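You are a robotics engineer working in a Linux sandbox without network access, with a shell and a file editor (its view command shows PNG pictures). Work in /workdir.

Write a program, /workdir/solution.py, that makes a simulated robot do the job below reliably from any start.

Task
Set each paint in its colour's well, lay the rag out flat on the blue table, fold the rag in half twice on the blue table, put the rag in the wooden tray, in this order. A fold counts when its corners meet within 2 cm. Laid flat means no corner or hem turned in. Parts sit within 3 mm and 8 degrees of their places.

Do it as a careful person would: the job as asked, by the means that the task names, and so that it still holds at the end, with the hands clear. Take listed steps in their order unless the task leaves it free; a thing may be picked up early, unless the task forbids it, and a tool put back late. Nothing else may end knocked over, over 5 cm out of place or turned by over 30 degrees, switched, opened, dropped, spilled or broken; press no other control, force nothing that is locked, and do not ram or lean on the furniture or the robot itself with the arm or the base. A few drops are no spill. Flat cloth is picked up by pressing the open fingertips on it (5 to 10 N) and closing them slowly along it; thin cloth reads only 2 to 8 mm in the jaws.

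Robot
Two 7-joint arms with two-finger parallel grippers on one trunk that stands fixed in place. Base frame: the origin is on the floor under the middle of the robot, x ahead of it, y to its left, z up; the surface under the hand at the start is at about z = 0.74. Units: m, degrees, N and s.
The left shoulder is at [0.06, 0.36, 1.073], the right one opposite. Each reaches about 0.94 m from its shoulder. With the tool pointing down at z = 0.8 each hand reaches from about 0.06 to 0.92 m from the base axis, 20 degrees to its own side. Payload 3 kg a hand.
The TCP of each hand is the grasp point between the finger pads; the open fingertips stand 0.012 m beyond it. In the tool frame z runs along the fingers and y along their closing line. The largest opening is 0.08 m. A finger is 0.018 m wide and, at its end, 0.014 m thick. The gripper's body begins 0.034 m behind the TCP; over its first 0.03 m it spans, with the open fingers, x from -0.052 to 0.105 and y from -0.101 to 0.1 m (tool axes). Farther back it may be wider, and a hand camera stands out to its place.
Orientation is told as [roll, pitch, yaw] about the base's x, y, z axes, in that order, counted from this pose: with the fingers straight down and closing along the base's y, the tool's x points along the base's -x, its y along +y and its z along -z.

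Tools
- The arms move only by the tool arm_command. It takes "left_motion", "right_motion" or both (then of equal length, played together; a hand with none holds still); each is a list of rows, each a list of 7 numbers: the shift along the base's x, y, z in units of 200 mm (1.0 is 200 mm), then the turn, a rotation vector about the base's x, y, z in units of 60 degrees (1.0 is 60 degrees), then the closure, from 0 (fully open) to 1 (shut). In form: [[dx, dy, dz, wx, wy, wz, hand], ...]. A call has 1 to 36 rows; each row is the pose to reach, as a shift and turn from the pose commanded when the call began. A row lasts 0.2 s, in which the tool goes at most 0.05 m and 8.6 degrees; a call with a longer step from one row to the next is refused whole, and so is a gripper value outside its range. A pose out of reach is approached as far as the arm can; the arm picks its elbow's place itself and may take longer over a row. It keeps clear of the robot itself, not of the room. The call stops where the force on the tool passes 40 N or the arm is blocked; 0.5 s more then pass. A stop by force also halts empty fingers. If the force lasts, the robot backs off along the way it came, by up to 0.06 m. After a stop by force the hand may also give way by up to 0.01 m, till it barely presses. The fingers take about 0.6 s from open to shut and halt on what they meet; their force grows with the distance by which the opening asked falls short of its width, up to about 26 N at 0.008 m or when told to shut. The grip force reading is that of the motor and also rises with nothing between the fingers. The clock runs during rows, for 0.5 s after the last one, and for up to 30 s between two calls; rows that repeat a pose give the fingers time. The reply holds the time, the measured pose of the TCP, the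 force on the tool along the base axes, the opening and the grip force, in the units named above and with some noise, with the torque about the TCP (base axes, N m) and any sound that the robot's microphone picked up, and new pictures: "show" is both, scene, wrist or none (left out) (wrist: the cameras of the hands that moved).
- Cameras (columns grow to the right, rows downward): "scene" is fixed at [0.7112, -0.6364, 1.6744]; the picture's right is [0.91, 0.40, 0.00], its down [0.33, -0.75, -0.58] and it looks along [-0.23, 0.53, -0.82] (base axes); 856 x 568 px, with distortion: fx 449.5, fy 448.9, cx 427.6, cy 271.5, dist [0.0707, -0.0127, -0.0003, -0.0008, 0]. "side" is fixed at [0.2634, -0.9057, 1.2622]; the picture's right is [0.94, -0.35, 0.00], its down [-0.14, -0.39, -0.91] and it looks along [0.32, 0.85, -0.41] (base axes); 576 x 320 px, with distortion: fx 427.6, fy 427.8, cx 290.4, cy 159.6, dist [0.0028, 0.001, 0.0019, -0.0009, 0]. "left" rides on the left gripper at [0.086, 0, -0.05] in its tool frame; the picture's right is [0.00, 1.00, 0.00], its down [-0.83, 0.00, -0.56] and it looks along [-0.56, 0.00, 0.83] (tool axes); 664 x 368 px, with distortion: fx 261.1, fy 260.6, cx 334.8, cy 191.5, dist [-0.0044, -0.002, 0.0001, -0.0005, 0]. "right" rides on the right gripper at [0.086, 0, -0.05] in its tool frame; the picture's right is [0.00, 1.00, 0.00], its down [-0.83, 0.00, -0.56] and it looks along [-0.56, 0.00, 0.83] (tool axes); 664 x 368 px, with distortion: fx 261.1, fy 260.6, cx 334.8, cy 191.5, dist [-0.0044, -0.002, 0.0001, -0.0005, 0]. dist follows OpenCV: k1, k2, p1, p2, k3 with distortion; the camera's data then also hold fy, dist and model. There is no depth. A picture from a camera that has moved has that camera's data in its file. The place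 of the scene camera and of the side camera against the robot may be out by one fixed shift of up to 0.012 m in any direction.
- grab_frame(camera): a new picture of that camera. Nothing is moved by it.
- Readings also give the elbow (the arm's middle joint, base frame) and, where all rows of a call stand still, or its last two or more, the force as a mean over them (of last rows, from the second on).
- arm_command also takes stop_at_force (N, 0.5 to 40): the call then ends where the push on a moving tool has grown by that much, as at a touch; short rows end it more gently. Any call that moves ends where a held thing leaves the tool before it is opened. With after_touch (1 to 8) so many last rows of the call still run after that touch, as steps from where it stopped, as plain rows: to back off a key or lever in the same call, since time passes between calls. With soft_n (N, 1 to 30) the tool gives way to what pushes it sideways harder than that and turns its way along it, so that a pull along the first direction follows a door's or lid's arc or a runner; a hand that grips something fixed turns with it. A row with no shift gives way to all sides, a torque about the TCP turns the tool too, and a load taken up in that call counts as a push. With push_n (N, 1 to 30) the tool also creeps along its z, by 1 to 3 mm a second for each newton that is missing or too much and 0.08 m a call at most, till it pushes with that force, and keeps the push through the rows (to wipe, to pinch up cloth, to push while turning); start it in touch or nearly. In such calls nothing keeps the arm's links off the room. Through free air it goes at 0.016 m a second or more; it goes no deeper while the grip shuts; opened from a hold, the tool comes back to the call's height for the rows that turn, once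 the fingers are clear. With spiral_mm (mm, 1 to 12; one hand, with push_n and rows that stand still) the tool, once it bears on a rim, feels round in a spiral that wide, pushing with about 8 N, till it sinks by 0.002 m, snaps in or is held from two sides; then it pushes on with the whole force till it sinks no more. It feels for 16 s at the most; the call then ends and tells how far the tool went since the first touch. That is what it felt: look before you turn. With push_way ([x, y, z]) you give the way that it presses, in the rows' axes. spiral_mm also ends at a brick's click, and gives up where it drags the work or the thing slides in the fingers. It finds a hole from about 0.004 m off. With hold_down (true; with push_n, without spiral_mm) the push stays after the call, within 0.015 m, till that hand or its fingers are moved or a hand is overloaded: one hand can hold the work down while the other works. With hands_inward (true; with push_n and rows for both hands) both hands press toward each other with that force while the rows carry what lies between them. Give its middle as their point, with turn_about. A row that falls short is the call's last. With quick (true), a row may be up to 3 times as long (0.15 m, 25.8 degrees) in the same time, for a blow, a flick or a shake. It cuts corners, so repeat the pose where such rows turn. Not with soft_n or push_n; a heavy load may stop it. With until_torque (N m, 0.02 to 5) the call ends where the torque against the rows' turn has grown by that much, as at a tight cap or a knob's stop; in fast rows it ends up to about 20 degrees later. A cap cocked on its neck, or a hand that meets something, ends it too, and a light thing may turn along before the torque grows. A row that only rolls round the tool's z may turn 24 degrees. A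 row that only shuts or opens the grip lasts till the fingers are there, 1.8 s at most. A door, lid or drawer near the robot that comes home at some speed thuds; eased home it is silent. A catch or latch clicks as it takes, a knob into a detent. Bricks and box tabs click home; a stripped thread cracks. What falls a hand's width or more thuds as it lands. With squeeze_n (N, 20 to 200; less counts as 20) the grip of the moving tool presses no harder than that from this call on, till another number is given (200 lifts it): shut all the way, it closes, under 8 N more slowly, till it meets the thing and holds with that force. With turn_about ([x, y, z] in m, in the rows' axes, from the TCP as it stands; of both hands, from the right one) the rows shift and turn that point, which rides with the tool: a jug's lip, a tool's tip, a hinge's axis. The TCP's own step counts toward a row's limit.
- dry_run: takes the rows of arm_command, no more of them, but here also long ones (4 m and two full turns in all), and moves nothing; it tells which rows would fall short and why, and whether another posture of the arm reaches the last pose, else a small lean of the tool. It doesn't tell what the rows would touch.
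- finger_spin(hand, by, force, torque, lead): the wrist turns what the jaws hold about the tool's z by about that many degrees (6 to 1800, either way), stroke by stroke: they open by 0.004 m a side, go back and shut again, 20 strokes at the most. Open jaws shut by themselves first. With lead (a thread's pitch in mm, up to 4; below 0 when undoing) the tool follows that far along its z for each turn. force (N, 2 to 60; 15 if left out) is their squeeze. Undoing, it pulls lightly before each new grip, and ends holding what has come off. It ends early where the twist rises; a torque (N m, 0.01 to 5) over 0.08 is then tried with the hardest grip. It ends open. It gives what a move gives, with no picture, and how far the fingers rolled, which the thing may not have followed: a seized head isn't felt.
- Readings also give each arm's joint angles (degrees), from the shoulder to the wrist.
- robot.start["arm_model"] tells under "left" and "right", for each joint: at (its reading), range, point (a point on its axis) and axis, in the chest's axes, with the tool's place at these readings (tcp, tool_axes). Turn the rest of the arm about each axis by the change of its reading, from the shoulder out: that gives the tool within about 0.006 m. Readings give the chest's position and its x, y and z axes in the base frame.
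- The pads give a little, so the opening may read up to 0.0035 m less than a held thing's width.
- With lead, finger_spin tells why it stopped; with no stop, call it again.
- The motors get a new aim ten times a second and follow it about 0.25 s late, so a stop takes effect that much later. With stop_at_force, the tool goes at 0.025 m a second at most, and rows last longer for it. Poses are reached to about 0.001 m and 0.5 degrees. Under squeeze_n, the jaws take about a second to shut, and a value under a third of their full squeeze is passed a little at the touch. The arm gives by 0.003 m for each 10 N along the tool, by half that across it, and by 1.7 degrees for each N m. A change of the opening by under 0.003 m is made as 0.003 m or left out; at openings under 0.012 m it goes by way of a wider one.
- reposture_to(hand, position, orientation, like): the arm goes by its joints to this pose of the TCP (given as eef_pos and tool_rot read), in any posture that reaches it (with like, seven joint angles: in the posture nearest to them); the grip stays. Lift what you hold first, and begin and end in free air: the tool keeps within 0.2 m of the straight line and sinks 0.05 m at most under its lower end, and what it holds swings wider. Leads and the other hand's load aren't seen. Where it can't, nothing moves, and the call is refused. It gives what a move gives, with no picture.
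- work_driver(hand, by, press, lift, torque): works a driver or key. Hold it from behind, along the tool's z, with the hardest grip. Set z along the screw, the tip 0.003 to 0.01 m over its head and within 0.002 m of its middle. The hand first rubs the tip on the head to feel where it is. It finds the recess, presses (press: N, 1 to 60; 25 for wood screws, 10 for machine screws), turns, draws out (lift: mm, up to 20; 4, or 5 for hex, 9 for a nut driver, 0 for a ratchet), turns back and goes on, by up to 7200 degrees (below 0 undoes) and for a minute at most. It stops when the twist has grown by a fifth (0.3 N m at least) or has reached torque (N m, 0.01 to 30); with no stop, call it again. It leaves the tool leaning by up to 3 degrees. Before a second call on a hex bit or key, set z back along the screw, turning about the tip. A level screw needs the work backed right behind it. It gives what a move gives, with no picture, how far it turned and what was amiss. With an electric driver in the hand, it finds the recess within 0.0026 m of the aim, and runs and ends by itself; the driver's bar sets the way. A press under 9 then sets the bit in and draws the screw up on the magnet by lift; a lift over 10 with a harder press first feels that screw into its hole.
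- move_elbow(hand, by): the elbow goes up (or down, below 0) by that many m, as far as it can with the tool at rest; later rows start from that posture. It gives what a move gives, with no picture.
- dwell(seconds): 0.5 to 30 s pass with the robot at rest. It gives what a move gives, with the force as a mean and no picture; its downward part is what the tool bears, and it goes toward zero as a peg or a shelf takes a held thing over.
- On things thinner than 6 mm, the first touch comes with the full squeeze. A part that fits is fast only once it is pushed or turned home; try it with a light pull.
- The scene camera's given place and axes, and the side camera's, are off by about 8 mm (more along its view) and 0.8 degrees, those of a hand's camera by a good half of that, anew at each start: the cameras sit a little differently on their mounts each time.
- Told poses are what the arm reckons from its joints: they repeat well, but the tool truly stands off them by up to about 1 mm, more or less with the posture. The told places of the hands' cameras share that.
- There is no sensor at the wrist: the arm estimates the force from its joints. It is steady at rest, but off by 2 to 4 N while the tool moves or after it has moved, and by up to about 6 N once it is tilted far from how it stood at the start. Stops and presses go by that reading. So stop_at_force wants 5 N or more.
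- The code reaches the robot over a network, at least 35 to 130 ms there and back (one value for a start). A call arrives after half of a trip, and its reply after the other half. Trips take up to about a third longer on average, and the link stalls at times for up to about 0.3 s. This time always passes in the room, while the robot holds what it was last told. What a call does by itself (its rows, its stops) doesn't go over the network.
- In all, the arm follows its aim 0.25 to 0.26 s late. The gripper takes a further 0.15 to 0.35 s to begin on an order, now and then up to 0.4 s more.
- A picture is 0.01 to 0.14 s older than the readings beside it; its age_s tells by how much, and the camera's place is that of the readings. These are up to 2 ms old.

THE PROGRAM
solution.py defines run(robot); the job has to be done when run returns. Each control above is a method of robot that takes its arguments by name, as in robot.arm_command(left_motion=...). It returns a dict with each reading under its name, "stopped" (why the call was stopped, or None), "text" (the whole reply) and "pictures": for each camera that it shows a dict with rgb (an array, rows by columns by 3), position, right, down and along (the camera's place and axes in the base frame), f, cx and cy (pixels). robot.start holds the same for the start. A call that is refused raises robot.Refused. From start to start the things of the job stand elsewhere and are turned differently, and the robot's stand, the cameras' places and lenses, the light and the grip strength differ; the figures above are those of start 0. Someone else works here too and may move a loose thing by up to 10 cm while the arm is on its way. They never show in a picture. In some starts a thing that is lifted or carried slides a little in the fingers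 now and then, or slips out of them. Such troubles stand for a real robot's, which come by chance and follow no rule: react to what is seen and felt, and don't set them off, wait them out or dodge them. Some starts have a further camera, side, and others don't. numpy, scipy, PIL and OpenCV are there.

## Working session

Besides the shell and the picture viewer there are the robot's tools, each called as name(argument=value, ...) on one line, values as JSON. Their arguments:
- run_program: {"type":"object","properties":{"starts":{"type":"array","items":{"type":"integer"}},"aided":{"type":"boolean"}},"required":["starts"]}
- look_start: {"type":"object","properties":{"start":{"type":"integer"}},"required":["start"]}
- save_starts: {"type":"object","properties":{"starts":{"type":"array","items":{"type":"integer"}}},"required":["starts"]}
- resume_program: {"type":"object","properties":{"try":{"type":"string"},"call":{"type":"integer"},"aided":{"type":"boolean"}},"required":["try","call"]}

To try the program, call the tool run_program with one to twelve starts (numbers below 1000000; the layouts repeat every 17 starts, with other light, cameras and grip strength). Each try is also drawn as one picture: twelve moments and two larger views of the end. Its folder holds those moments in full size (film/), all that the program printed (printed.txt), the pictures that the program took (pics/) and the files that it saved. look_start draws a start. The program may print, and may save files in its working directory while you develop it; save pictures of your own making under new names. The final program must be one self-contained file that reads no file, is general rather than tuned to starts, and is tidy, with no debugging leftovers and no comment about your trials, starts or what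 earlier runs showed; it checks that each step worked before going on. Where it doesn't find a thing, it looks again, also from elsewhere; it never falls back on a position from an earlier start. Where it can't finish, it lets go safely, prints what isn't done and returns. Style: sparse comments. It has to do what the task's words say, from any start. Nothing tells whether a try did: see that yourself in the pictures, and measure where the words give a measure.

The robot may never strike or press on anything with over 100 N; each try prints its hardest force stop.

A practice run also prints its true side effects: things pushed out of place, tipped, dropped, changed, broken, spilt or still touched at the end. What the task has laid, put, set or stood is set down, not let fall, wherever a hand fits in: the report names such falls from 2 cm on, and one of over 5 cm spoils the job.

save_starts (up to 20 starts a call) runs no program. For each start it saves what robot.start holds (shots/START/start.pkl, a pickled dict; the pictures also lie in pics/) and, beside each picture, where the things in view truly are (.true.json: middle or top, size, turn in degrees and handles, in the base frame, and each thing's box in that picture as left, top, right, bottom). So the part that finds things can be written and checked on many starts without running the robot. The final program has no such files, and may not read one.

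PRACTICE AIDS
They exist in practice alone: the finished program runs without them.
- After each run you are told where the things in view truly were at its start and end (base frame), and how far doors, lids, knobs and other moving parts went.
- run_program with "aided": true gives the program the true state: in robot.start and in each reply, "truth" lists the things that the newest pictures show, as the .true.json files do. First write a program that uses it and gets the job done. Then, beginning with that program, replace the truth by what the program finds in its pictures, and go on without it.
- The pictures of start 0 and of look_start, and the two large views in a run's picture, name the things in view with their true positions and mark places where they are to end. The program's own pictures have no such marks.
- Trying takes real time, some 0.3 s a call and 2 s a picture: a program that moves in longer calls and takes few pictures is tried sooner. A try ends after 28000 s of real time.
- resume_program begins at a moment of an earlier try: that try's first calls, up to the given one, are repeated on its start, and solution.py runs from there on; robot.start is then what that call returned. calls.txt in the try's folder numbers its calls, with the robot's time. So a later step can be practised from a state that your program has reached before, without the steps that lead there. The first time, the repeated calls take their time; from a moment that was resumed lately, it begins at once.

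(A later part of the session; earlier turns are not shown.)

```bash
cd /workdir; cat dev/x.py
```

```text
START = int(_os.getcwd().split('start')[-1])
SIDE = {'left': 1, 'right': -1}
class X:
    def __init__(s, robot):
        s.r = Spy(robot); s.rig = Rig(s.r); s.r.grab_frame(camera='scene')
        t = s.r.thing('blue table')[0]['top']; s.x0 = t[0] - 0.34; s.cy = t[1]
        s.e = np.array([max(s.x0 + 0.04, 0.44), np.clip(0, s.cy - 0.17, s.cy - 0.12)]); s.o = s.e + [0.16, 0]
    def cs(s, name=None, o=None, a=0):
        o = s.e if o is None else o
        s.r.grab_frame(camera='scene'); t = s.r.thing('rag')[0]; c = np.array(t['own_corners']); s.out = np.array(t['corners'])[:, :2]
        if name:
            d = c[:, :2] - o; D = lambda i, j: int(1000 * np.linalg.norm(c[i] - c[j]))
            log('UV', name, 'u', np.round(d @ way(a) * 1000).astype(int), 'v', np.round(d @ way(a + 90) * 1000).astype(int), 'z', np.round(c[:, 2] * 1000 - 740).astype(int),
                'p', D(0, 1), D(3, 2), 'q', D(0, 3), D(1, 2), 'd', D(0, 2), D(1, 3), 'max', max(D(i, j) for i in range(4) for j in range(4)), 'open', t['lies_open'], 'top', round(t['top_z'] * 1000 - 740), 'gap', s.rig.gap('left'), s.rig.gap('right'))
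        return c[:, :2]
    def pic(s, h, name):
        v = s.rig.view(h); cv2.imwrite(f'v_{name}_{h[0]}.png', v.rgb[..., ::-1]); return v
    def pics(s, name): s.pic('left', name); s.pic('right', name)
    def away(s, h='right'):
        s.rig.travel(h, np.array([0.45, -0.42 if h == 'right' else 0.42, 1.0]), facing(60 if h == 'right' else -60))
    def top(s, name, spot, h=0.33, yaw=-20):
        s.away(); v = s.rig.look('left', spot, h, yaw)
        cv2.imwrite(f't_{name}.png', v.plan(make_grid(spot, 0.21, 0.001), 0.743)[0][::-1, ::-1, ::-1])
    def park(s):
        rig = s.rig; t = s.r.thing('cloth tray')[0]; c = np.array(t['top'][:2]); out = -90 + wrap(t['yaw'] + 90, 90); s.home = (c, out)
        s.slide(c, out, np.array([max(s.x0 + 0.2, 0.5), s.cy - 0.69 + 0.13]), -90)
    def slide(s, c, out, c2, out2):
        rig = s.rig; p = c + 0.116 * way(out)
        rig.travel('right', at(p, 0.80), facing(out + 90), 0.04)
        rig.move(right=(at(p, 0.766), facing(out + 90), None), stop_at_force=8)
        rig.grip(['right'], 0, rest=2, squeeze_n=60)
        rig.move(right=(at(c2 + 0.116 * way(out2), 0.767), facing(out2 + 90), None), step=0.025, rest=1)
        rig.grip(['right'], 0.035, rest=1); rig.shift(['right'], [0, 0, 0.08])
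    def form(s, c, a, w, P, t=0, g=None, **k):
        u, v = way(a), way(a + 90); T = lambda r: Rotation.from_rotvec(at(v, 0) * r, degrees=True).as_matrix()
        return s.rig.move(**{h: [(at(c + u * p[0] + k_ * v * w / 2, p[1]), T(p[2] if len(p) > 2 else 0) @ facing(a - k_ * 90, t), g) for p in P] for h, k_ in SIDE.items()}, **k)
    def down(s, L, R, op, t=0, push=7, a=None, roll=0):
        rig = s.rig; a = bearing(L - R) - 90 if a is None else a; v = way(a + 90); pts = {}
        for (h, k), p in zip(SIDE.items(), (L, R)):
            for pitch in range(t, 40):
                if stretch(h, at(p, 0.75), facing(a - k * 90, pitch)) < FULL_STRETCH - 0.004: break
            pts[h] = (p, Rotation.from_rotvec(at(v, 0) * roll, degrees=True).as_matrix() @ facing(a - k * 90, pitch), k)
        for h in HANDS:
            if rig.place(h)[2] < 0.84: rig.move(**{h: (at(rig.place(h), 0.86), None, None)})
        rig.move(**{h: [(at(p + k * 0.03 * v, 0.86), ax, op)] for h, (p, ax, k) in pts.items()})
        for h in HANDS: rig.raise_elbow(h)
        rig.move(**{h: [(at(p, 0.81), ax, op), (at(p, 0.775), ax, op)] for h, (p, ax, k) in pts.items()}, rest=1)
        for h, (p, ax, k) in pts.items(): rig.move(**{h: (at(p, 0.745), ax, None)}, stop_at_force=6)
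        rig.shift(HANDS, [1e-5, 0, 0], rest=1, push_n=push)
        return (L + R) / 2, a, np.linalg.norm(L - R)
    def corner_pinch(s, cl, cr, body, name, op=0.044, ins=0.018, side=0.012, sweep=0, rows=6, t=0, sl=None, lift=0, stop=0.013):
        rig = s.rig; v = unit(cl - cr); a = bearing(v) - 90; sl = (side, side) if sl is None else sl
        m, a, w = s.down(cl + body * ins * way(a) - sl[0] * v, cr + body * ins * way(a) + sl[1] * v, op, t)
        s.pics(name + '0'); d = body * sweep * (op - stop) / 2 * way(a)
        rig.shift(HANDS, at(d + 1e-5, 0), stop, count=rows, push_n=7)
        if lift:
            s.pics(name + 'g'); rig.shift(HANDS, [0, 0, lift + 0.005]); rig.grip(HANDS, 0.013, count=3); rig.grip(HANDS, 0, rest=2, squeeze_n=26)
        else: rig.grip(HANDS, 0, rest=2, push_n=7, squeeze_n=26)
        s.pics(name + '1'); log('GAP', name, rig.gap('left'), rig.gap('right'))
        if min(rig.gap(h) for h in HANDS) < 0.001: raise Trouble('empty')
        return m + d, a, w
    def hang(s, m, a, w, c, th, w2, z=1.06, t=0, body=1):
        P = []
        for f, zz, du in ((0.0, 0.79, 0.005), (0.1, 0.92, 0.05), (0.4, z - 0.02, 0.06), (1, z, 0)):
            aa = a + f * (th - a); ww = w + f * (w2 - w); cc = m + f * (c - m) + body * du * way(aa)
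            P.append((cc, aa, ww, zz))
        s.rig.move(**{h: [(at(cc + k * way(aa + 90) * ww / 2, zz), facing(aa - k * 90, t), None) for cc, aa, ww, zz in P] for h, k in SIDE.items()}, step=0.03, rest=3)
    def release(s, op=0.044, up=0.07):
        s.rig.grip(HANDS, op, count=2, rest=1); s.rig.shift(HANDS, [0, 0, up], step=0.02)
    def spread(s, out, op=0.046, push=4):
        rig = s.rig
        rig.shift(HANDS, [1e-5, 0, 0], rest=4, push_n=push)
        rig.shift(HANDS, at(out * op / 2, 0), op, count=5, rest=2, push_n=push)
        rig.shift(HANDS, [0, 0, 0.07], step=0.02)
    def ends(s, c, a):
        i = np.argsort(c @ way(a))[2:]; v = way(wrap(a, 180) + 90)
        return c[i[np.argsort(-c[i] @ v)]]
    def flatten(s, edge, th, L, name, **k):
        cl, cr = s.ends(s.cs(), edge); body = -1 if abs(wrap(edge)) < 90 else 1; w2 = 0.294
        m, a, w = s.corner_pinch(cl, cr, body, name, **k)
        o = s.o; sgn = -body; zt = 0.712 + L
        s.hang(m, a, w, o - sgn * 0.19 * way(th), th, w2, z=zt + 0.04, body=body); s.cs(name + 'hang', o, th)
        s.form(o, th, w2, [(sgn * u, z) for u, z in ((-0.18, zt + 0.02), (-0.1, zt - 0.08), (0.04, 0.83), (0.1, 0.78), (0.135, 0.759))], step=0.025, rest=1)
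        s.release(); s.cs(name, o, th); s.top(name, o)
    def zlay(s, m, a, w, e, th, L, w2, name, body, off=0.018, t=0, n=2):
        """e: where the corners are to meet; the fold lies toward body*way(th)."""
        zt = 0.712 + L; F = lambda P: [(body * u, z) for u, z in P]
        s.hang(m, a, w, e - body * 0.03 * way(th), th, w2, z=zt + 0.04, body=body, t=t); s.cs(name + 'hang', e, th)
        s.form(e, th, w2, F([(-0.03, zt + 0.02), (0.04, zt - 0.03), (0.13, zt - 0.095), (L / 2 + 0.01, zt - L / 2 + 0.025)]), t, step=0.02, rest=1)
        c = s.cs(name + 'half', e, th); s.pics(name + 'half')
        ids = np.argsort(body * c @ way(th))[:2]; ids = ids[np.argsort(-c[ids] @ way(th + 90))]
        def frame(c):
            if n == 2: return c[ids].mean(0), bearing(c[ids[0]] - c[ids[1]]) - 90
            return c[ids].mean(0) + s.hem * (w2 / 2 + 0.014) * way(th - 90), th
        e2, th2 = frame(c)
        s.form(e2, th2, w2, F([(L / 2 - 0.03, 0.875), (0.085, 0.835), (0.05, 0.795), (off + 0.01, 0.774)]), t, step=0.02, rest=1)
        c = s.cs(name + 'near', e, th); s.pics(name + 'near'); e2, th2 = frame(c)
        s.form(e2, th2, w2, F([(off, 0.761 if n == 2 else 0.767)]), t, step=0.02, rest=1); s.cs(name + 'down', e, th)
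        s.release(); s.cs(name, e2, th2); s.top(name, e + body * 0.08 * way(th))
    def zfold(s, edge, th, L, **k):
        cl, cr = s.ends(s.cs(), edge); body = -1 if abs(wrap(edge)) < 90 else 1
        m, a, w = s.corner_pinch(cl, cr, body, 'Z', **k)
        s.zlay(m, a, w, s.o - body * 0.08 * way(th), th, L, 0.62 - L - 0.024, 'F1', body)
    def midfold(s, L, R, c0, th, op, stop, n, sgn=1, t=-12, lift=0.004, top=0.95, pull=0.0, roll=0, end=0.766, push=8, drag=0.0):
        rig = s.rig; m, a, w = s.down(L, R, op, t, push); s.cs(n + 'down', m, a); s.pics(n + 'down')
        rig.shift(HANDS, [1e-5, 0, 0], stop, count=max(2, int((op - stop) / 0.006)), push_n=push); s.cs(n + 'gath', m, a)
        if lift:
            rig.shift(HANDS, [0, 0, lift + 0.005]); rig.grip(HANDS, 0.013, count=4); rig.grip(HANDS, 0, rest=2, squeeze_n=26)
        else: rig.grip(HANDS, 0, rest=2, squeeze_n=26, push_n=push)
        s.cs(n + 'shut', m, a); s.pics(n + 'shut')
        s.form(m, a, w, [(0, 0.83), (0, top)], t, step=0.02, rest=1); w += pull
        s.form(c0, th, w, [(-0.10 * sgn, top, sgn * roll)], t, step=0.025, rest=4); s.cs(n + 'hang', c0, th); s.pics(n + 'hang')
        e = min(roll, 15)
        P = [(-0.10, 0.915, roll), (-0.05, 0.885, roll), (0.0, 0.85, roll), (0.045, 0.81, min(roll, 30)), (0.075, end + e * 0.0005, e)]
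        s.form(c0, th, w, [(sgn * u, z, sgn * r) for u, z, r in P], t, step=0.02, rest=1); s.cs(n + 'laid', c0, th); s.pics(n + 'laid')
        s.release(0.03); c = s.cs(n, c0, th); s.top(n, c0, 0.28); return c
    def smooth(s, i, j, want, name, push=4, ins=0.02):
        rig = s.rig; c = s.cs(); L, R = c[i], c[j]; v = unit(L - R); d = np.clip(want - np.linalg.norm(L - R), 0.004, 0.04)
        s.down(L - ins * v, R + ins * v, 0.0, push=push, a=0)
        rig.move(**{h: (rig.place(h) + at(k * v * d / 2, 0), None, None) for h, k in SIDE.items()}, count=4, rest=2, push_n=push)
        s.cs(name + 'pull', s.o); rig.shift(HANDS, [0, 0, 0.06], step=0.02); s.cs(name, s.o)
    def ridge(s, L, R, op, stop, n, t=0, lift=0.004, push=8):
        rig = s.rig; m, a, w = s.down(L, R, op, t, push); s.cs(n + 'down', m, a)
        rig.shift(HANDS, [1e-5, 0, 0], stop, count=max(2, int((op - stop) / 0.007)), push_n=push); s.cs(n + 'gath', m, a); s.pics(n + 'gath')
        if lift:
            rig.shift(HANDS, [0, 0, lift + 0.005]); rig.grip(HANDS, 0, squeeze_n=26)
        else: rig.grip(HANDS, 0, squeeze_n=26, push_n=push)
        s.cs(n + 'shut', m, a); s.pics(n + 'shut')
        s.form(m, a, w, [(0, 0.83), (0, 0.935)], t, step=0.025)
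        return w
    def lay(s, c0, th, w, n, t=0, sgn=-1, roll=45, hi=0, iron=0):
        rig = s.rig; F = lambda P: [(sgn * u, z, sgn * r) for u, z, r in P]
        s.form(c0, th, w, F([(-0.13, 0.925, roll)]), t, step=0.03, rest=2); s.cs(n + 'hang', c0, th); s.pics(n + 'hang')
        P = [(-0.11, 0.891, roll), (-0.04, 0.878, roll), (0.015, 0.845, roll), (0.048, 0.815, min(roll, 45))]
        P += [(0.058, 0.80, 40)] if hi else [(0.056, 0.79, min(roll, 27)), (0.06, 0.768 if t == 0 else 0.772, 10)]
        s.form(c0, th, w, F(P), t, step=0.02, rest=1); s.cs(n + 'laid', c0, th)
        rig.grip(HANDS, 0.026); rig.shift(HANDS, at(sgn * 0.02 * way(th), 0.045), step=0.02)
        c = s.cs(n, c0, th)
        if iron:
            for ww in (w, 0.15)[:iron]:
                s.form(c0, th, ww, F([(0.055, 0.80, 0), (0.055, 0.778, 0), (0.066, 0.768, 0), (0.072, 0.7555, 0), (0.072, 0.79, 0)]), t or -4, g=0.0, step=0.012)
            c = s.cs(n + 'iron', c0, th)
        s.top(n, c0, 0.28); return c
    def ridge2(s, L, R, stages, n, t=-12, push=8):
        rig = s.rig; m, a, w = s.down(L, R, stages[0][0], t, push); s.cs(n + 'down', m, a)
        for i, (op, stop, lift) in enumerate(stages):
            if i:
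                rig.shift(HANDS, [0, 0, 0.012], op, count=3)
                for h in HANDS: rig.move(**{h: (at(rig.place(h), 0.745), None, None)}, stop_at_force=6)
                rig.shift(HANDS, [1e-5, 0, 0], rest=1, push_n=push)
            rig.shift(HANDS, [1e-5, 0, 0], stop, count=max(2, int((op - stop) / 0.007)), push_n=push); s.cs(n + 'gath', m, a); s.pics(n + 'gath')
            if lift is None: continue
            rig.shift(HANDS, [0, 0, lift + 0.005]); rig.grip(HANDS, 0, squeeze_n=26); s.cs(n + 'shut', m, a); s.pics(n + 'shut')
        s.form(m, a, w, [(0, 0.83), (0, 0.935)], t, step=0.025)
        return w
    def press(s, c0, th, w, sgn, t, u=0.068, z=0.745):
        F = lambda P: [(sgn * u, z, 0) for u, z in P]
        s.form(c0, th, w, F([(u - 0.014, 0.805), (u - 0.014, 0.785), (u, 0.772)]), t, g=0.0, step=0.015)
        for h in HANDS: s.rig.move(**{h: (at(s.rig.place(h)[:2] + sgn * 0.004 * way(th), z), None, None)}, stop_at_force=6)
        s.rig.shift(HANDS, [0, 0, 0.05], step=0.02)
    def strip(s, c):
        i = np.argsort(c @ way(-45)); S = c.mean(0); u = unit(c[i[2:]].sum(0) - c[i[:2]].sum(0)); v = way(bearing(u) + 90)
        W = np.sort((s.out - S) @ v)[:2].mean(); h = min(((c[0] + c[1]) / 2 - S) @ v, ((c[2] + c[3]) / 2 - S) @ v)
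        return S + h * v, S + W * v, v
    def lay2(s, c0, th, w, n, t=-12, sgn=-1, roll=15, L=0.138, low=0.759, drag=0.02):
        rig = s.rig; F = lambda P: [(sgn * u, z, sgn * r) for u, z, r in P]; e = L - 0.085; z = 0.74 + L
        s.form(c0, th, w, F([(-0.15, z + 0.025, roll)]), t, step=0.03, rest=2); s.cs(n + 'hang', c0, th)
        P = [(-0.135, z - 0.007, roll), (-0.06, z - 0.018, roll), (e - 0.06, 0.825, roll), (e - 0.03 - drag / 2, 0.795, min(roll, 30)), (e - drag, 0.772, 10)]
        s.form(c0, th, w, F(P), t, step=0.02, rest=1); s.cs(n + 'mid', c0, th)
        s.form(c0, th, w, F([(e - drag * 0.7, low, 4), (e, low, 4)]), t, step=0.01, rest=1); s.cs(n + 'laid', c0, th); s.pics(n + 'laid')
        rig.grip(HANDS, 0.022); rig.shift(HANDS, at(sgn * 0.008 * way(th), 0.055), step=0.02)
        s.cs(n, c0, th); return e
    def pat(s, c0, n, hold=1, g=0.03):
        rig = s.rig; c = s.cs(); mid = s.out.mean(0); b = way(45 + 90 * round((bearing(c.mean(0) - mid) - 45) / 90)); p = c @ b
        goal = c[np.argmin(p)]; start = goal + (p.max() - p.min() + 0.016) * b
        if hold:
            q = mid - 0.06 * b; rig.travel('right', at(q, 0.79), facing(90, -8), 0.0); rig.move(right=(at(q, 0.745), None, None), stop_at_force=6)
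        else: s.away()
        yaw = bearing(-b); rig.travel('left', at(start, 0.775), facing(yaw), g); rig.move(left=(at(start, 0.745), None, None), stop_at_force=6)
        rig.move(left=(at(goal - 0.008 * b, rig.place('left')[2]), None, None), step=0.004, rest=1, push_n=4); s.cs(n + 'in', c0, 0); s.pic('left', n)
        rig.shift(['left'], at(0.012 * b, 0.003)); rig.shift(HANDS, [0, 0, 0.06], step=0.02); s.cs(n, c0, 0)
    def endpinch(s, c, a0, inner, outer=0.006, roll=3, lift=0, n='E', hem_in=0.014, fold_in=0.026):
        rig = s.rig; i = np.argsort(c @ way(a0)); u = unit(c[i[2:]].sum(0) - c[i[:2]].sum(0)); a = bearing(u); v = way(a + 90); s.A, s.B = i[:2], i[2:]
        E = c[s.A].mean(0); s.hem = -np.sign((s.out.mean(0) - E) @ v); across = -s.hem * v
        W = np.sort((s.out - E) @ across)[2:].mean(); h = ((c[s.A] - E) @ across).max(); u0 = ((c[s.A] - E) @ u).min() - outer
        op = inner - u0; stop = inner - 0.031
        H = E + (h + hem_in) * across + (u0 + inner) / 2 * u; F = H + (W - fold_in - h - hem_in) * across; s.hem_in = hem_in + h
        L, R = (H, F) if s.hem > 0 else (F, H)
        m, a, w = s.down(L, R, op, -12, 7, roll=-roll); s.cs(n + 'down', m, a); s.pics(n + '0'); d = (op - stop) / 2 * u
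        rig.shift(HANDS, at(d, 0), stop, count=6, push_n=7); s.pics(n + 'g')
        if lift: rig.shift(HANDS, [0, 0, lift + 0.005]); rig.grip(HANDS, 0, squeeze_n=26)
        else: rig.grip(HANDS, 0, rest=1, push_n=7, squeeze_n=26)
        s.cs(n + 'shut', m, a); s.pics(n + '1')
        return m + d, a, w
    def zlay2(s, m, a, w, e, th, n='F2', t=-12, off=0.028, roll=0):
        s.hang(m, a, w, e - 0.06 * way(th), th, w, z=1.07, t=t); s.cs(n + 'hang0', e, th); r = roll; dz = -0.008 * r / 45
        s.form(e, th, w, [(-0.05, 1.06 + dz, r)], t, rest=2); s.cs(n + 'hang', e, th)
        s.form(e, th, w, [(-0.03, 1.031 + dz, r), (0.04, 1.018 + dz, r), (0.095, 0.985 + dz, r), (0.145, 0.935, r * 0.7)], t, step=0.02, rest=1); s.cs(n + 'skim', e, th)
        s.form(e, th, w, [(0.18, 0.892, 0)], t, step=0.02, rest=1)
        c = s.cs(n + 'half', e, th); s.pics(n + 'half')
        e2 = c[s.B].mean(0) - s.hem * (w / 2 + s.hem_in) * way(th + 90)
        s.form(e2, th, w, [(0.13, 0.875), (0.085, 0.84), (0.055, 0.80), (off + 0.01, 0.778)], t, step=0.02, rest=1)
        c = s.cs(n + 'near', e2, th); s.pics(n + 'near')
        e2 = c[s.B].mean(0) - s.hem * (w / 2 + s.hem_in) * way(th + 90)
        s.form(e2, th, w, [(off, 0.764)], t, step=0.02, rest=1); s.cs(n + 'down', e2, th)
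        s.release(); c = s.cs(n, e2, th); s.top(n, e2 + 0.08 * way(th), 0.28); return c
    def tow(s, p, yaw, op, roll, sweep, lead, n='T', h='right', z=0.80):
        """pinch at p, closing across yaw; lead: bearing in which it is towed"""
        rig = s.rig; s.away('left'); ax = tipped(facing(yaw), lead + 180, roll)
        rig.travel(h, at(p, 0.775), ax, op); rig.move(**{h: (at(p, 0.745), None, None)}, stop_at_force=6); rig.shift([h], [1e-5, 0, 0], rest=1, push_n=6); s.pic(h, n + '0')
        rig.shift([h], at(-sweep * (op - 0.016) / 2 * way(lead) + 1e-5, 0), 0.016, count=8, push_n=6); s.pic(h, n + 'g')
        rig.grip([h], 0, rest=1, push_n=6, squeeze_n=26); s.cs(n + 'shut', p, lead); s.pic(h, n + '1')
        return rig.place(h)[:2]
    def classic(s, m, a, w, n='F2', t=-12, end=0.04, z=0.762, roll=0):
        B = s.cs()[s.B].mean(0); u = way(a); D = (B - m) @ u
        s.form(m, a, w, [(0.005, 0.775), (0.04, 0.812), (D / 2 - 0.02, 0.855), (D - 0.095, 0.825)], t, step=0.02, rest=1)
        c = s.cs(n + 'near', B, a); e = c[s.B].mean(0) - s.hem * (w / 2 + s.hem_in) * way(a + 90)
        s.form(e, a, w, [(-end - 0.017, 0.785, roll), (-end, z, roll)], t, step=0.015, rest=1); s.cs(n + 'down', e, a); s.pics(n + 'down')
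        return e
```

```bash
cd /workdir; cat src/core.py; cat dev/q8.py; cat dev/spy.py; cat dev/uv.sh
```

```text
"""Sets the paints in their wells, lays the rag flat, folds it twice and puts it in the wooden tray."""
import itertools

import cv2
import numpy as np
from scipy.optimize import least_squares
from scipy.spatial.transform import Rotation

cv2.setNumThreads(1)

HANDS = ('left', 'right')
SHOULDER = {'left': np.array([0.06, 0.36, 1.073]), 'right': np.array([0.06, -0.36, 1.073])}
CAMERA_MOUNT = np.array([0.086, 0.0, -0.05])
CAMERA_PITCH = 34.0
SIGHT = np.array([-0.47, 0.0, 0.88])
TABLE_Z = 0.74
OPEN = 0.08
FULL_STRETCH = 0.703


class Trouble(Exception):
    """A step can't be done."""


def way(angle):
    return np.array([np.cos(np.radians(angle)), np.sin(np.radians(angle))])


def bearing(v):
    return float(np.degrees(np.arctan2(v[1], v[0])))


def unit(v):
    return v / max(np.linalg.norm(v), 1e-9)


def wrap(angle, period=360.0):
    return (angle + period / 2) % period - period / 2


def at(xy, z):
    return np.array([xy[0], xy[1], z])


def facing(yaw, pitch=0.0, roll=0.0):
    """Tool axes. The fingers close across the yaw; the camera is on the side opposite to it."""
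    return Rotation.from_euler('xyz', [roll, pitch, yaw], degrees=True).as_matrix() @ np.diag([-1.0, 1.0, -1.0])


def tipped(axes, toward, angle):
    """The axes with the fingers swung toward a bearing."""
    return Rotation.from_rotvec(at(way(toward - 90), 0) * angle, degrees=True).as_matrix() @ axes


def stretch(hand, point, axes):
    """Distance from the shoulder to the wrist."""
    z = axes[:, 2]
    d = point - 0.207 * z - SHOULDER[hand]
    return np.linalg.norm(d - 0.088 * unit(d - (d @ z) * z))


def within_reach(hand, point, axes):
    """The axes, swung outward no more than the reach demands."""
    out = bearing(point - SHOULDER[hand])
    leaning = axes
    for angle in np.arange(0.5, 45, 0.5):
        if stretch(hand, point, leaning) < FULL_STRETCH:
            break
        leaning = tipped(axes, out, angle)
    return leaning


def free_yaw(hand, point):
    """The yaw at the middle of the wrist's range."""
    return bearing(point[:2] - SHOULDER[hand][:2]) + (45 if hand == 'right' else -45)


def yaw_margin(hand, point, yaw):
    """Degrees left to the wrist's stop."""
    return 164 - abs(wrap(yaw - free_yaw(hand, point)))


def angle_between(a, b):
    return np.degrees(np.arccos(np.clip((np.trace(a @ b.T) - 1) / 2, -1, 1)))


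def between(hand, start, goal, count):
    """Poses on the way to a goal, turning the way round that the wrist can go."""
    def numbers(point, axes, opening):
        roll, pitch, yaw = Rotation.from_matrix(axes @ facing(0)).as_euler('xyz', degrees=True)
        middle = free_yaw(hand, point)
        return np.r_[point, middle + wrap(yaw - middle), pitch, roll, opening]
    a, b = numbers(*start), numbers(*goal)
    steps = [a + (b - a) * (i + 1) / count for i in range(count)]
    return [(s[:3], within_reach(hand, s[:3], facing(*s[3:6])), s[6]) for s in steps]


class Rig:
    """The two arms, moved through way points (position, axes, opening); None keeps a value."""

    def __init__(self, robot):
        self.robot = robot
        self.reply = robot.start
        self.opening = {h: OPEN for h in HANDS}
        self.camera_error = {h: np.zeros(6) for h in HANDS}

    def place(self, hand):
        return np.array(self.reply[hand + '_eef_pos'], float)

    def axes(self, hand):
        roll, pitch, yaw = self.reply[hand + '_tool_rot']
        return facing(yaw, pitch, roll)

    def gap(self, hand):
        return self.reply[hand + '_finger_gap']

    def rows(self, paths, step, count):
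        now = {h: (self.place(h), self.axes(h), self.opening[h]) for h in paths}
        rows = {h: [] for h in paths}
        for points in zip(*paths.values()):
            goal = {h: [old if new is None else new for new, old in zip(point, now[h])] for h, point in zip(paths, points)}
            n = max([count] + [int(np.ceil(np.linalg.norm(goal[h][0] - now[h][0]) / step)) for h in paths])
            for _ in range(8):
                part = {h: between(h, now[h], goal[h], n) for h in paths}
                turn = max(angle_between(a[1], b[1]) for h in paths for a, b in zip([now[h]] + part[h], part[h]))
                if turn < 8.3:
                    break
                n = max(n + 1, int(n * min(turn / 8.3, 2)))
            for h in paths:
                rows[h] += part[h]
                now[h] = part[h][-1]
        return rows

    def move(self, step=0.045, count=1, rest=0, **options):
        """Returns whether all rows ran."""
        paths = {h: options.pop(h) for h in HANDS if h in options}
        rows = self.rows({h: p if isinstance(p, list) else [p] for h, p in paths.items()}, step, count)
        rows = {h: r + r[-1:] * rest for h, r in rows.items()}
        total = len(next(iter(rows.values())))
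        size = int(np.ceil(total / np.ceil(total / 36)))
        for first in range(0, total, size):
            motion = {}
            for h in rows:
                p0, a0 = self.place(h), self.axes(h)
                motion[h + '_motion'] = [
                    [*map(float, (p - p0) / 0.2), *map(float, Rotation.from_matrix(a @ a0.T).as_rotvec(degrees=True) / 60),
                     float(np.clip(1 - g / OPEN, 0, 1))] for p, a, g in rows[h][first:first + size]]
                self.opening[h] = rows[h][first:first + size][-1][2]
            self.reply = self.robot.arm_command(**motion, **options)
            if self.reply['stopped'] or 'out of reach' in self.reply['text']:
                return False
        return True

    def shift(self, hands, by, opening=None, **options):
        return self.move(**{h: (self.place(h) + by, None, opening) for h in hands}, **options)

    def grip(self, hands, opening, **options):
        return self.move(**{h: (None, None, opening) for h in hands}, **options)

    def raise_elbow(self, hand):
        try:
            self.reply = self.robot.move_elbow(hand=hand, by=0.2)
        except self.robot.Refused:
            pass

    def view(self, hand):
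        return View(self.robot.grab_frame(camera=hand)['pictures'][hand], self.camera_error[hand])

    def look(self, hand, spot, height, yaw, forward=0.0, opening=OPEN):
        """A picture of a spot on the table; the camera looks down and some degrees forward."""
        for lean in range(45):
            axes = tipped(facing(yaw, CAMERA_PITCH - forward), bearing(spot - SHOULDER[hand][:2]), lean)
            sight = axes @ SIGHT
            point = at(spot, TABLE_Z) + sight * height / sight[2] - axes @ CAMERA_MOUNT
            if stretch(hand, point, axes) < FULL_STRETCH:
                break
        self.travel(hand, point, axes, opening)
        return self.view(hand)

    def travel(self, hand, point, axes, opening=None, over=0.84):
        """To a pose, keeping above a height on the way."""
        here = self.place(hand)
        path = [(point, axes, opening)]
        if here[2] < over - 0.005:
            path.insert(0, (at(here, over), None, None))
        if point[2] < over - 0.005:
            path.insert(-1, (at(point, over), axes, opening))
        return self.move(**{hand: path}, rest=1)

def run(robot):
    x = X(robot); rig = x.rig; k = START // 17 % 12
    x.away('left'); x.park(); T = np.array([max(x.x0 + 0.2, 0.5), x.cy - 0.56])
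    x.flatten(0, 0, 0.32, 'A')
    x.smooth(3, 1, 0.456, 'S1'); x.smooth(0, 2, 0.450, 'S2')
    c = x.cs(); L, R = (c[0] + c[3]) / 2, (c[1] + c[2]) / 2; v = unit(L - R)
    w = x.ridge(L - 0.016 * v, R + 0.016 * v, 0.059, 0.024, 'F1', lift=0.002)
    c = x.lay(x.o - [0, 0.02], -58, w, 'F1', roll=25)
    inner, lift = [(0.045, 0), (0.045, 0.002)][k // 6]; R = k % 6; log('VAR', inner, lift, 'R', R, 'T', k % 2)
    m, a, w = x.endpinch(c, 32, inner, lift=lift, fold_in=0.022)
    z, roll, end = [(0.762, 0, 0.04), (0.762, 0, 0.04), (0.762, 0, 0.04), (0.785, 25, 0.035), (0.80, 40, 0.04), (0.775, 0, 0.04)][R]
    e = x.classic(m, a, w, z=z, roll=roll, end=end)
    def go(P, g, **k): x.form(e, a, w, [(u - end, z, r) for u, z, r in P], -12, g=g, **k)
    if R in (1, 5): go([(-0.02, z, roll)], 0.046, count=3, rest=1)
    else: go([(0, z, roll)], 0.046, count=3, rest=1)
    x.cs('F2open', e, a); x.pics('F2open')
    if R == 1: go([(0.03, 0.762, 0)], None, step=0.008, rest=1); x.pics('F2mid'); go([(0.07, 0.762, 0)], None, step=0.008, rest=1)
    if R == 2: go([(0.02, 0.762, 0), (0.04, 0.775, 0)], None, step=0.008, rest=1); x.pics('F2mid'); go([(0.055, 0.775, 0), (0.075, 0.762, 0)], None, step=0.008, rest=1)
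    if R == 5: go([(-0.02, 0.764, 0), (0.025, 0.766, 0)], None, step=0.008, rest=1); x.pics('F2mid'); go([(0.07, 0.766, 0)], None, step=0.008, rest=1)
    x.pics('F2swept'); rig.shift(HANDS, [0, 0, 0.07], step=0.02)
    c = x.cs('F2', e, a); mid = e - 0.08 * way(a); x.top('F2', mid, 0.28)
    far = x.out[np.argmax(np.linalg.norm(x.out - c.mean(0), axis=1))]
    if k % 2 == 0:
        lead = bearing(far - c.mean(0)); p = x.tow(far - 0.028 * way(lead), lead + 180, 0.08, 0, 0, lead); end = T + [-0.065, -0.065]; l2 = lead + wrap(-135 - lead)
    else:
        lead = a + 180; p = mid + (np.max((x.out - mid) @ way(lead)) - 0.022) * way(lead)
        p = x.tow(p, lead + 90, 0.06, 2, 1, lead); end = T + [0, -0.06]; l2 = lead + wrap(-90 - lead)
    yaw = rig.reply['right_tool_rot'][2]; turn = l2 - lead; log('VAR', round(lead), round(turn))
    P = [(p + 0.02 * way(lead), 0.785, 0), (p + 0.04 * way(lead) + [0, -0.1], 0.80, 0.7), (end - 0.26 * way(l2), 0.81, 1), (end - 0.12 * way(l2), 0.815, 1), (end - 0.02 * way(l2), 0.80, 1), (end, 0.769, 1)]
    if k % 2 == 0: P = [(p + 0.02 * way(lead), 0.785, 0), (p + 0.03 * way(lead) + [0, -0.1], 0.80, 0.8), (T + [0.04, 0.17], 0.81, 1.2), (T + [0.01, 0.06], 0.815, 1.1), (end + 0.02, 0.80, 1), (end, 0.769, 1)]
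    path = [(at(q, z), facing(yaw + f * turn), None) for q, z, f in P]
    rig.move(right=path[:3], step=0.02); x.cs('Tmid', T, 0); rig.move(right=path[3:], step=0.02, rest=1); x.cs('Tin', T, 0)
    rig.grip(['right'], 0.05, count=3, rest=1); rig.shift(['right'], [0, 0, 0.08], step=0.02); x.cs('T', T, 0)
    v = rig.look('right', T, 0.3, 20); cv2.imwrite('t_T.png', v.plan(make_grid(T, 0.21, 0.001), 0.748)[0][::-1, ::-1, ::-1])


import os as _os, time as _time, json as _json
_LOG = open('log.txt', 'w')
def log(*a): print(*a, file=_LOG, flush=True)
np.set_printoptions(precision=4, suppress=True, linewidth=200)
_T0 = _time.time(); LIMIT = 1800
class Spy:
    def __init__(s, r):
        s.r = r; s.start = r.start; s.Refused = r.Refused; s.n = 0; s.truth = r.start.get('truth'); s.last = r.start
    def __getattr__(s, name):
        f = getattr(s.r, name)
        def call(**k):
            t0 = _time.time()
            if t0 - _T0 > LIMIT: raise SystemError('time')
            r = f(**k); s.n += 1
            if r.get('truth'): s.truth = r['truth']
            if name == 'grab_frame':
                log(f"#{s.n} pic {k['camera']}")
                if r.get('truth'): _json.dump(r['truth'], open(f'truth_{s.n}.json', 'w'))
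                return r
            s.last = r
            hs = [h for h in ('left', 'right') if h + '_motion' in k or k.get('hand') == h]
            o = ' '.join(f'{a}={v}' for a, v in k.items() if not a.endswith('_motion'))
            log(f"#{s.n} t={r.get('time')} ({_time.time()-t0:.0f}s) {name if name!='arm_command' else len(k[hs[0]+'_motion'])} {o}")
            for h in hs: log(f"    {h[0]} {r[h+'_eef_pos']} {r[h+'_tool_rot']} F={r[h+'_contact_force']} gap={r[h+'_finger_gap']} gf={r[h+'_grasp_force']} q={[round(x) for x in r[h+'_joint angles']]}")
            if r.get('stopped'): log('    STOP', r['stopped'])
            for l in r['text'].split('\n'):
                if l and not l.startswith(('left_', 'right_', 'time', 'chest', 'stopped in', 'stops so far')) and 'joints allow' not in l: log('    TEXT', l)
            return r
        return call
    def thing(s, name): return [t for t in s.truth if t['name'] == name]
def variant(tag):
    for i in range(100):
        try: _os.mkdir(f'/tmp/var_{tag}_{i}'); return i
        except FileExistsError: pass
#!/bin/bash
# uv.sh run regex [starts regex]
for d in $(ls -d /workdir/runs/$(printf %03d $1)_start* | sort -t t -k3 -n | grep -E "start(${3:-.*})\$"); do echo "== ${d##*start} $(grep -h '^VAR' $d/log.txt | sed 's/VAR//' | tr '\n' '|' | cut -c1-80)"; grep -E "^UV ($2) |STOP.*block|TEXT.*reach.*\(row|^TROUBLE" $d/log.txt | sed -E 's/^UV //; s/  */ /g; s/\[ /[/g; s/ p [0-9]+ [0-9]+ q [0-9]+ [0-9]+ d [0-9]+ [0-9]+//; s/open [0-9.]+ //; s/ hand out of reach, approached as far as the arm can://; s/0\.0([0-9]{3})/\1/g' | cut -c1-120; done
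```

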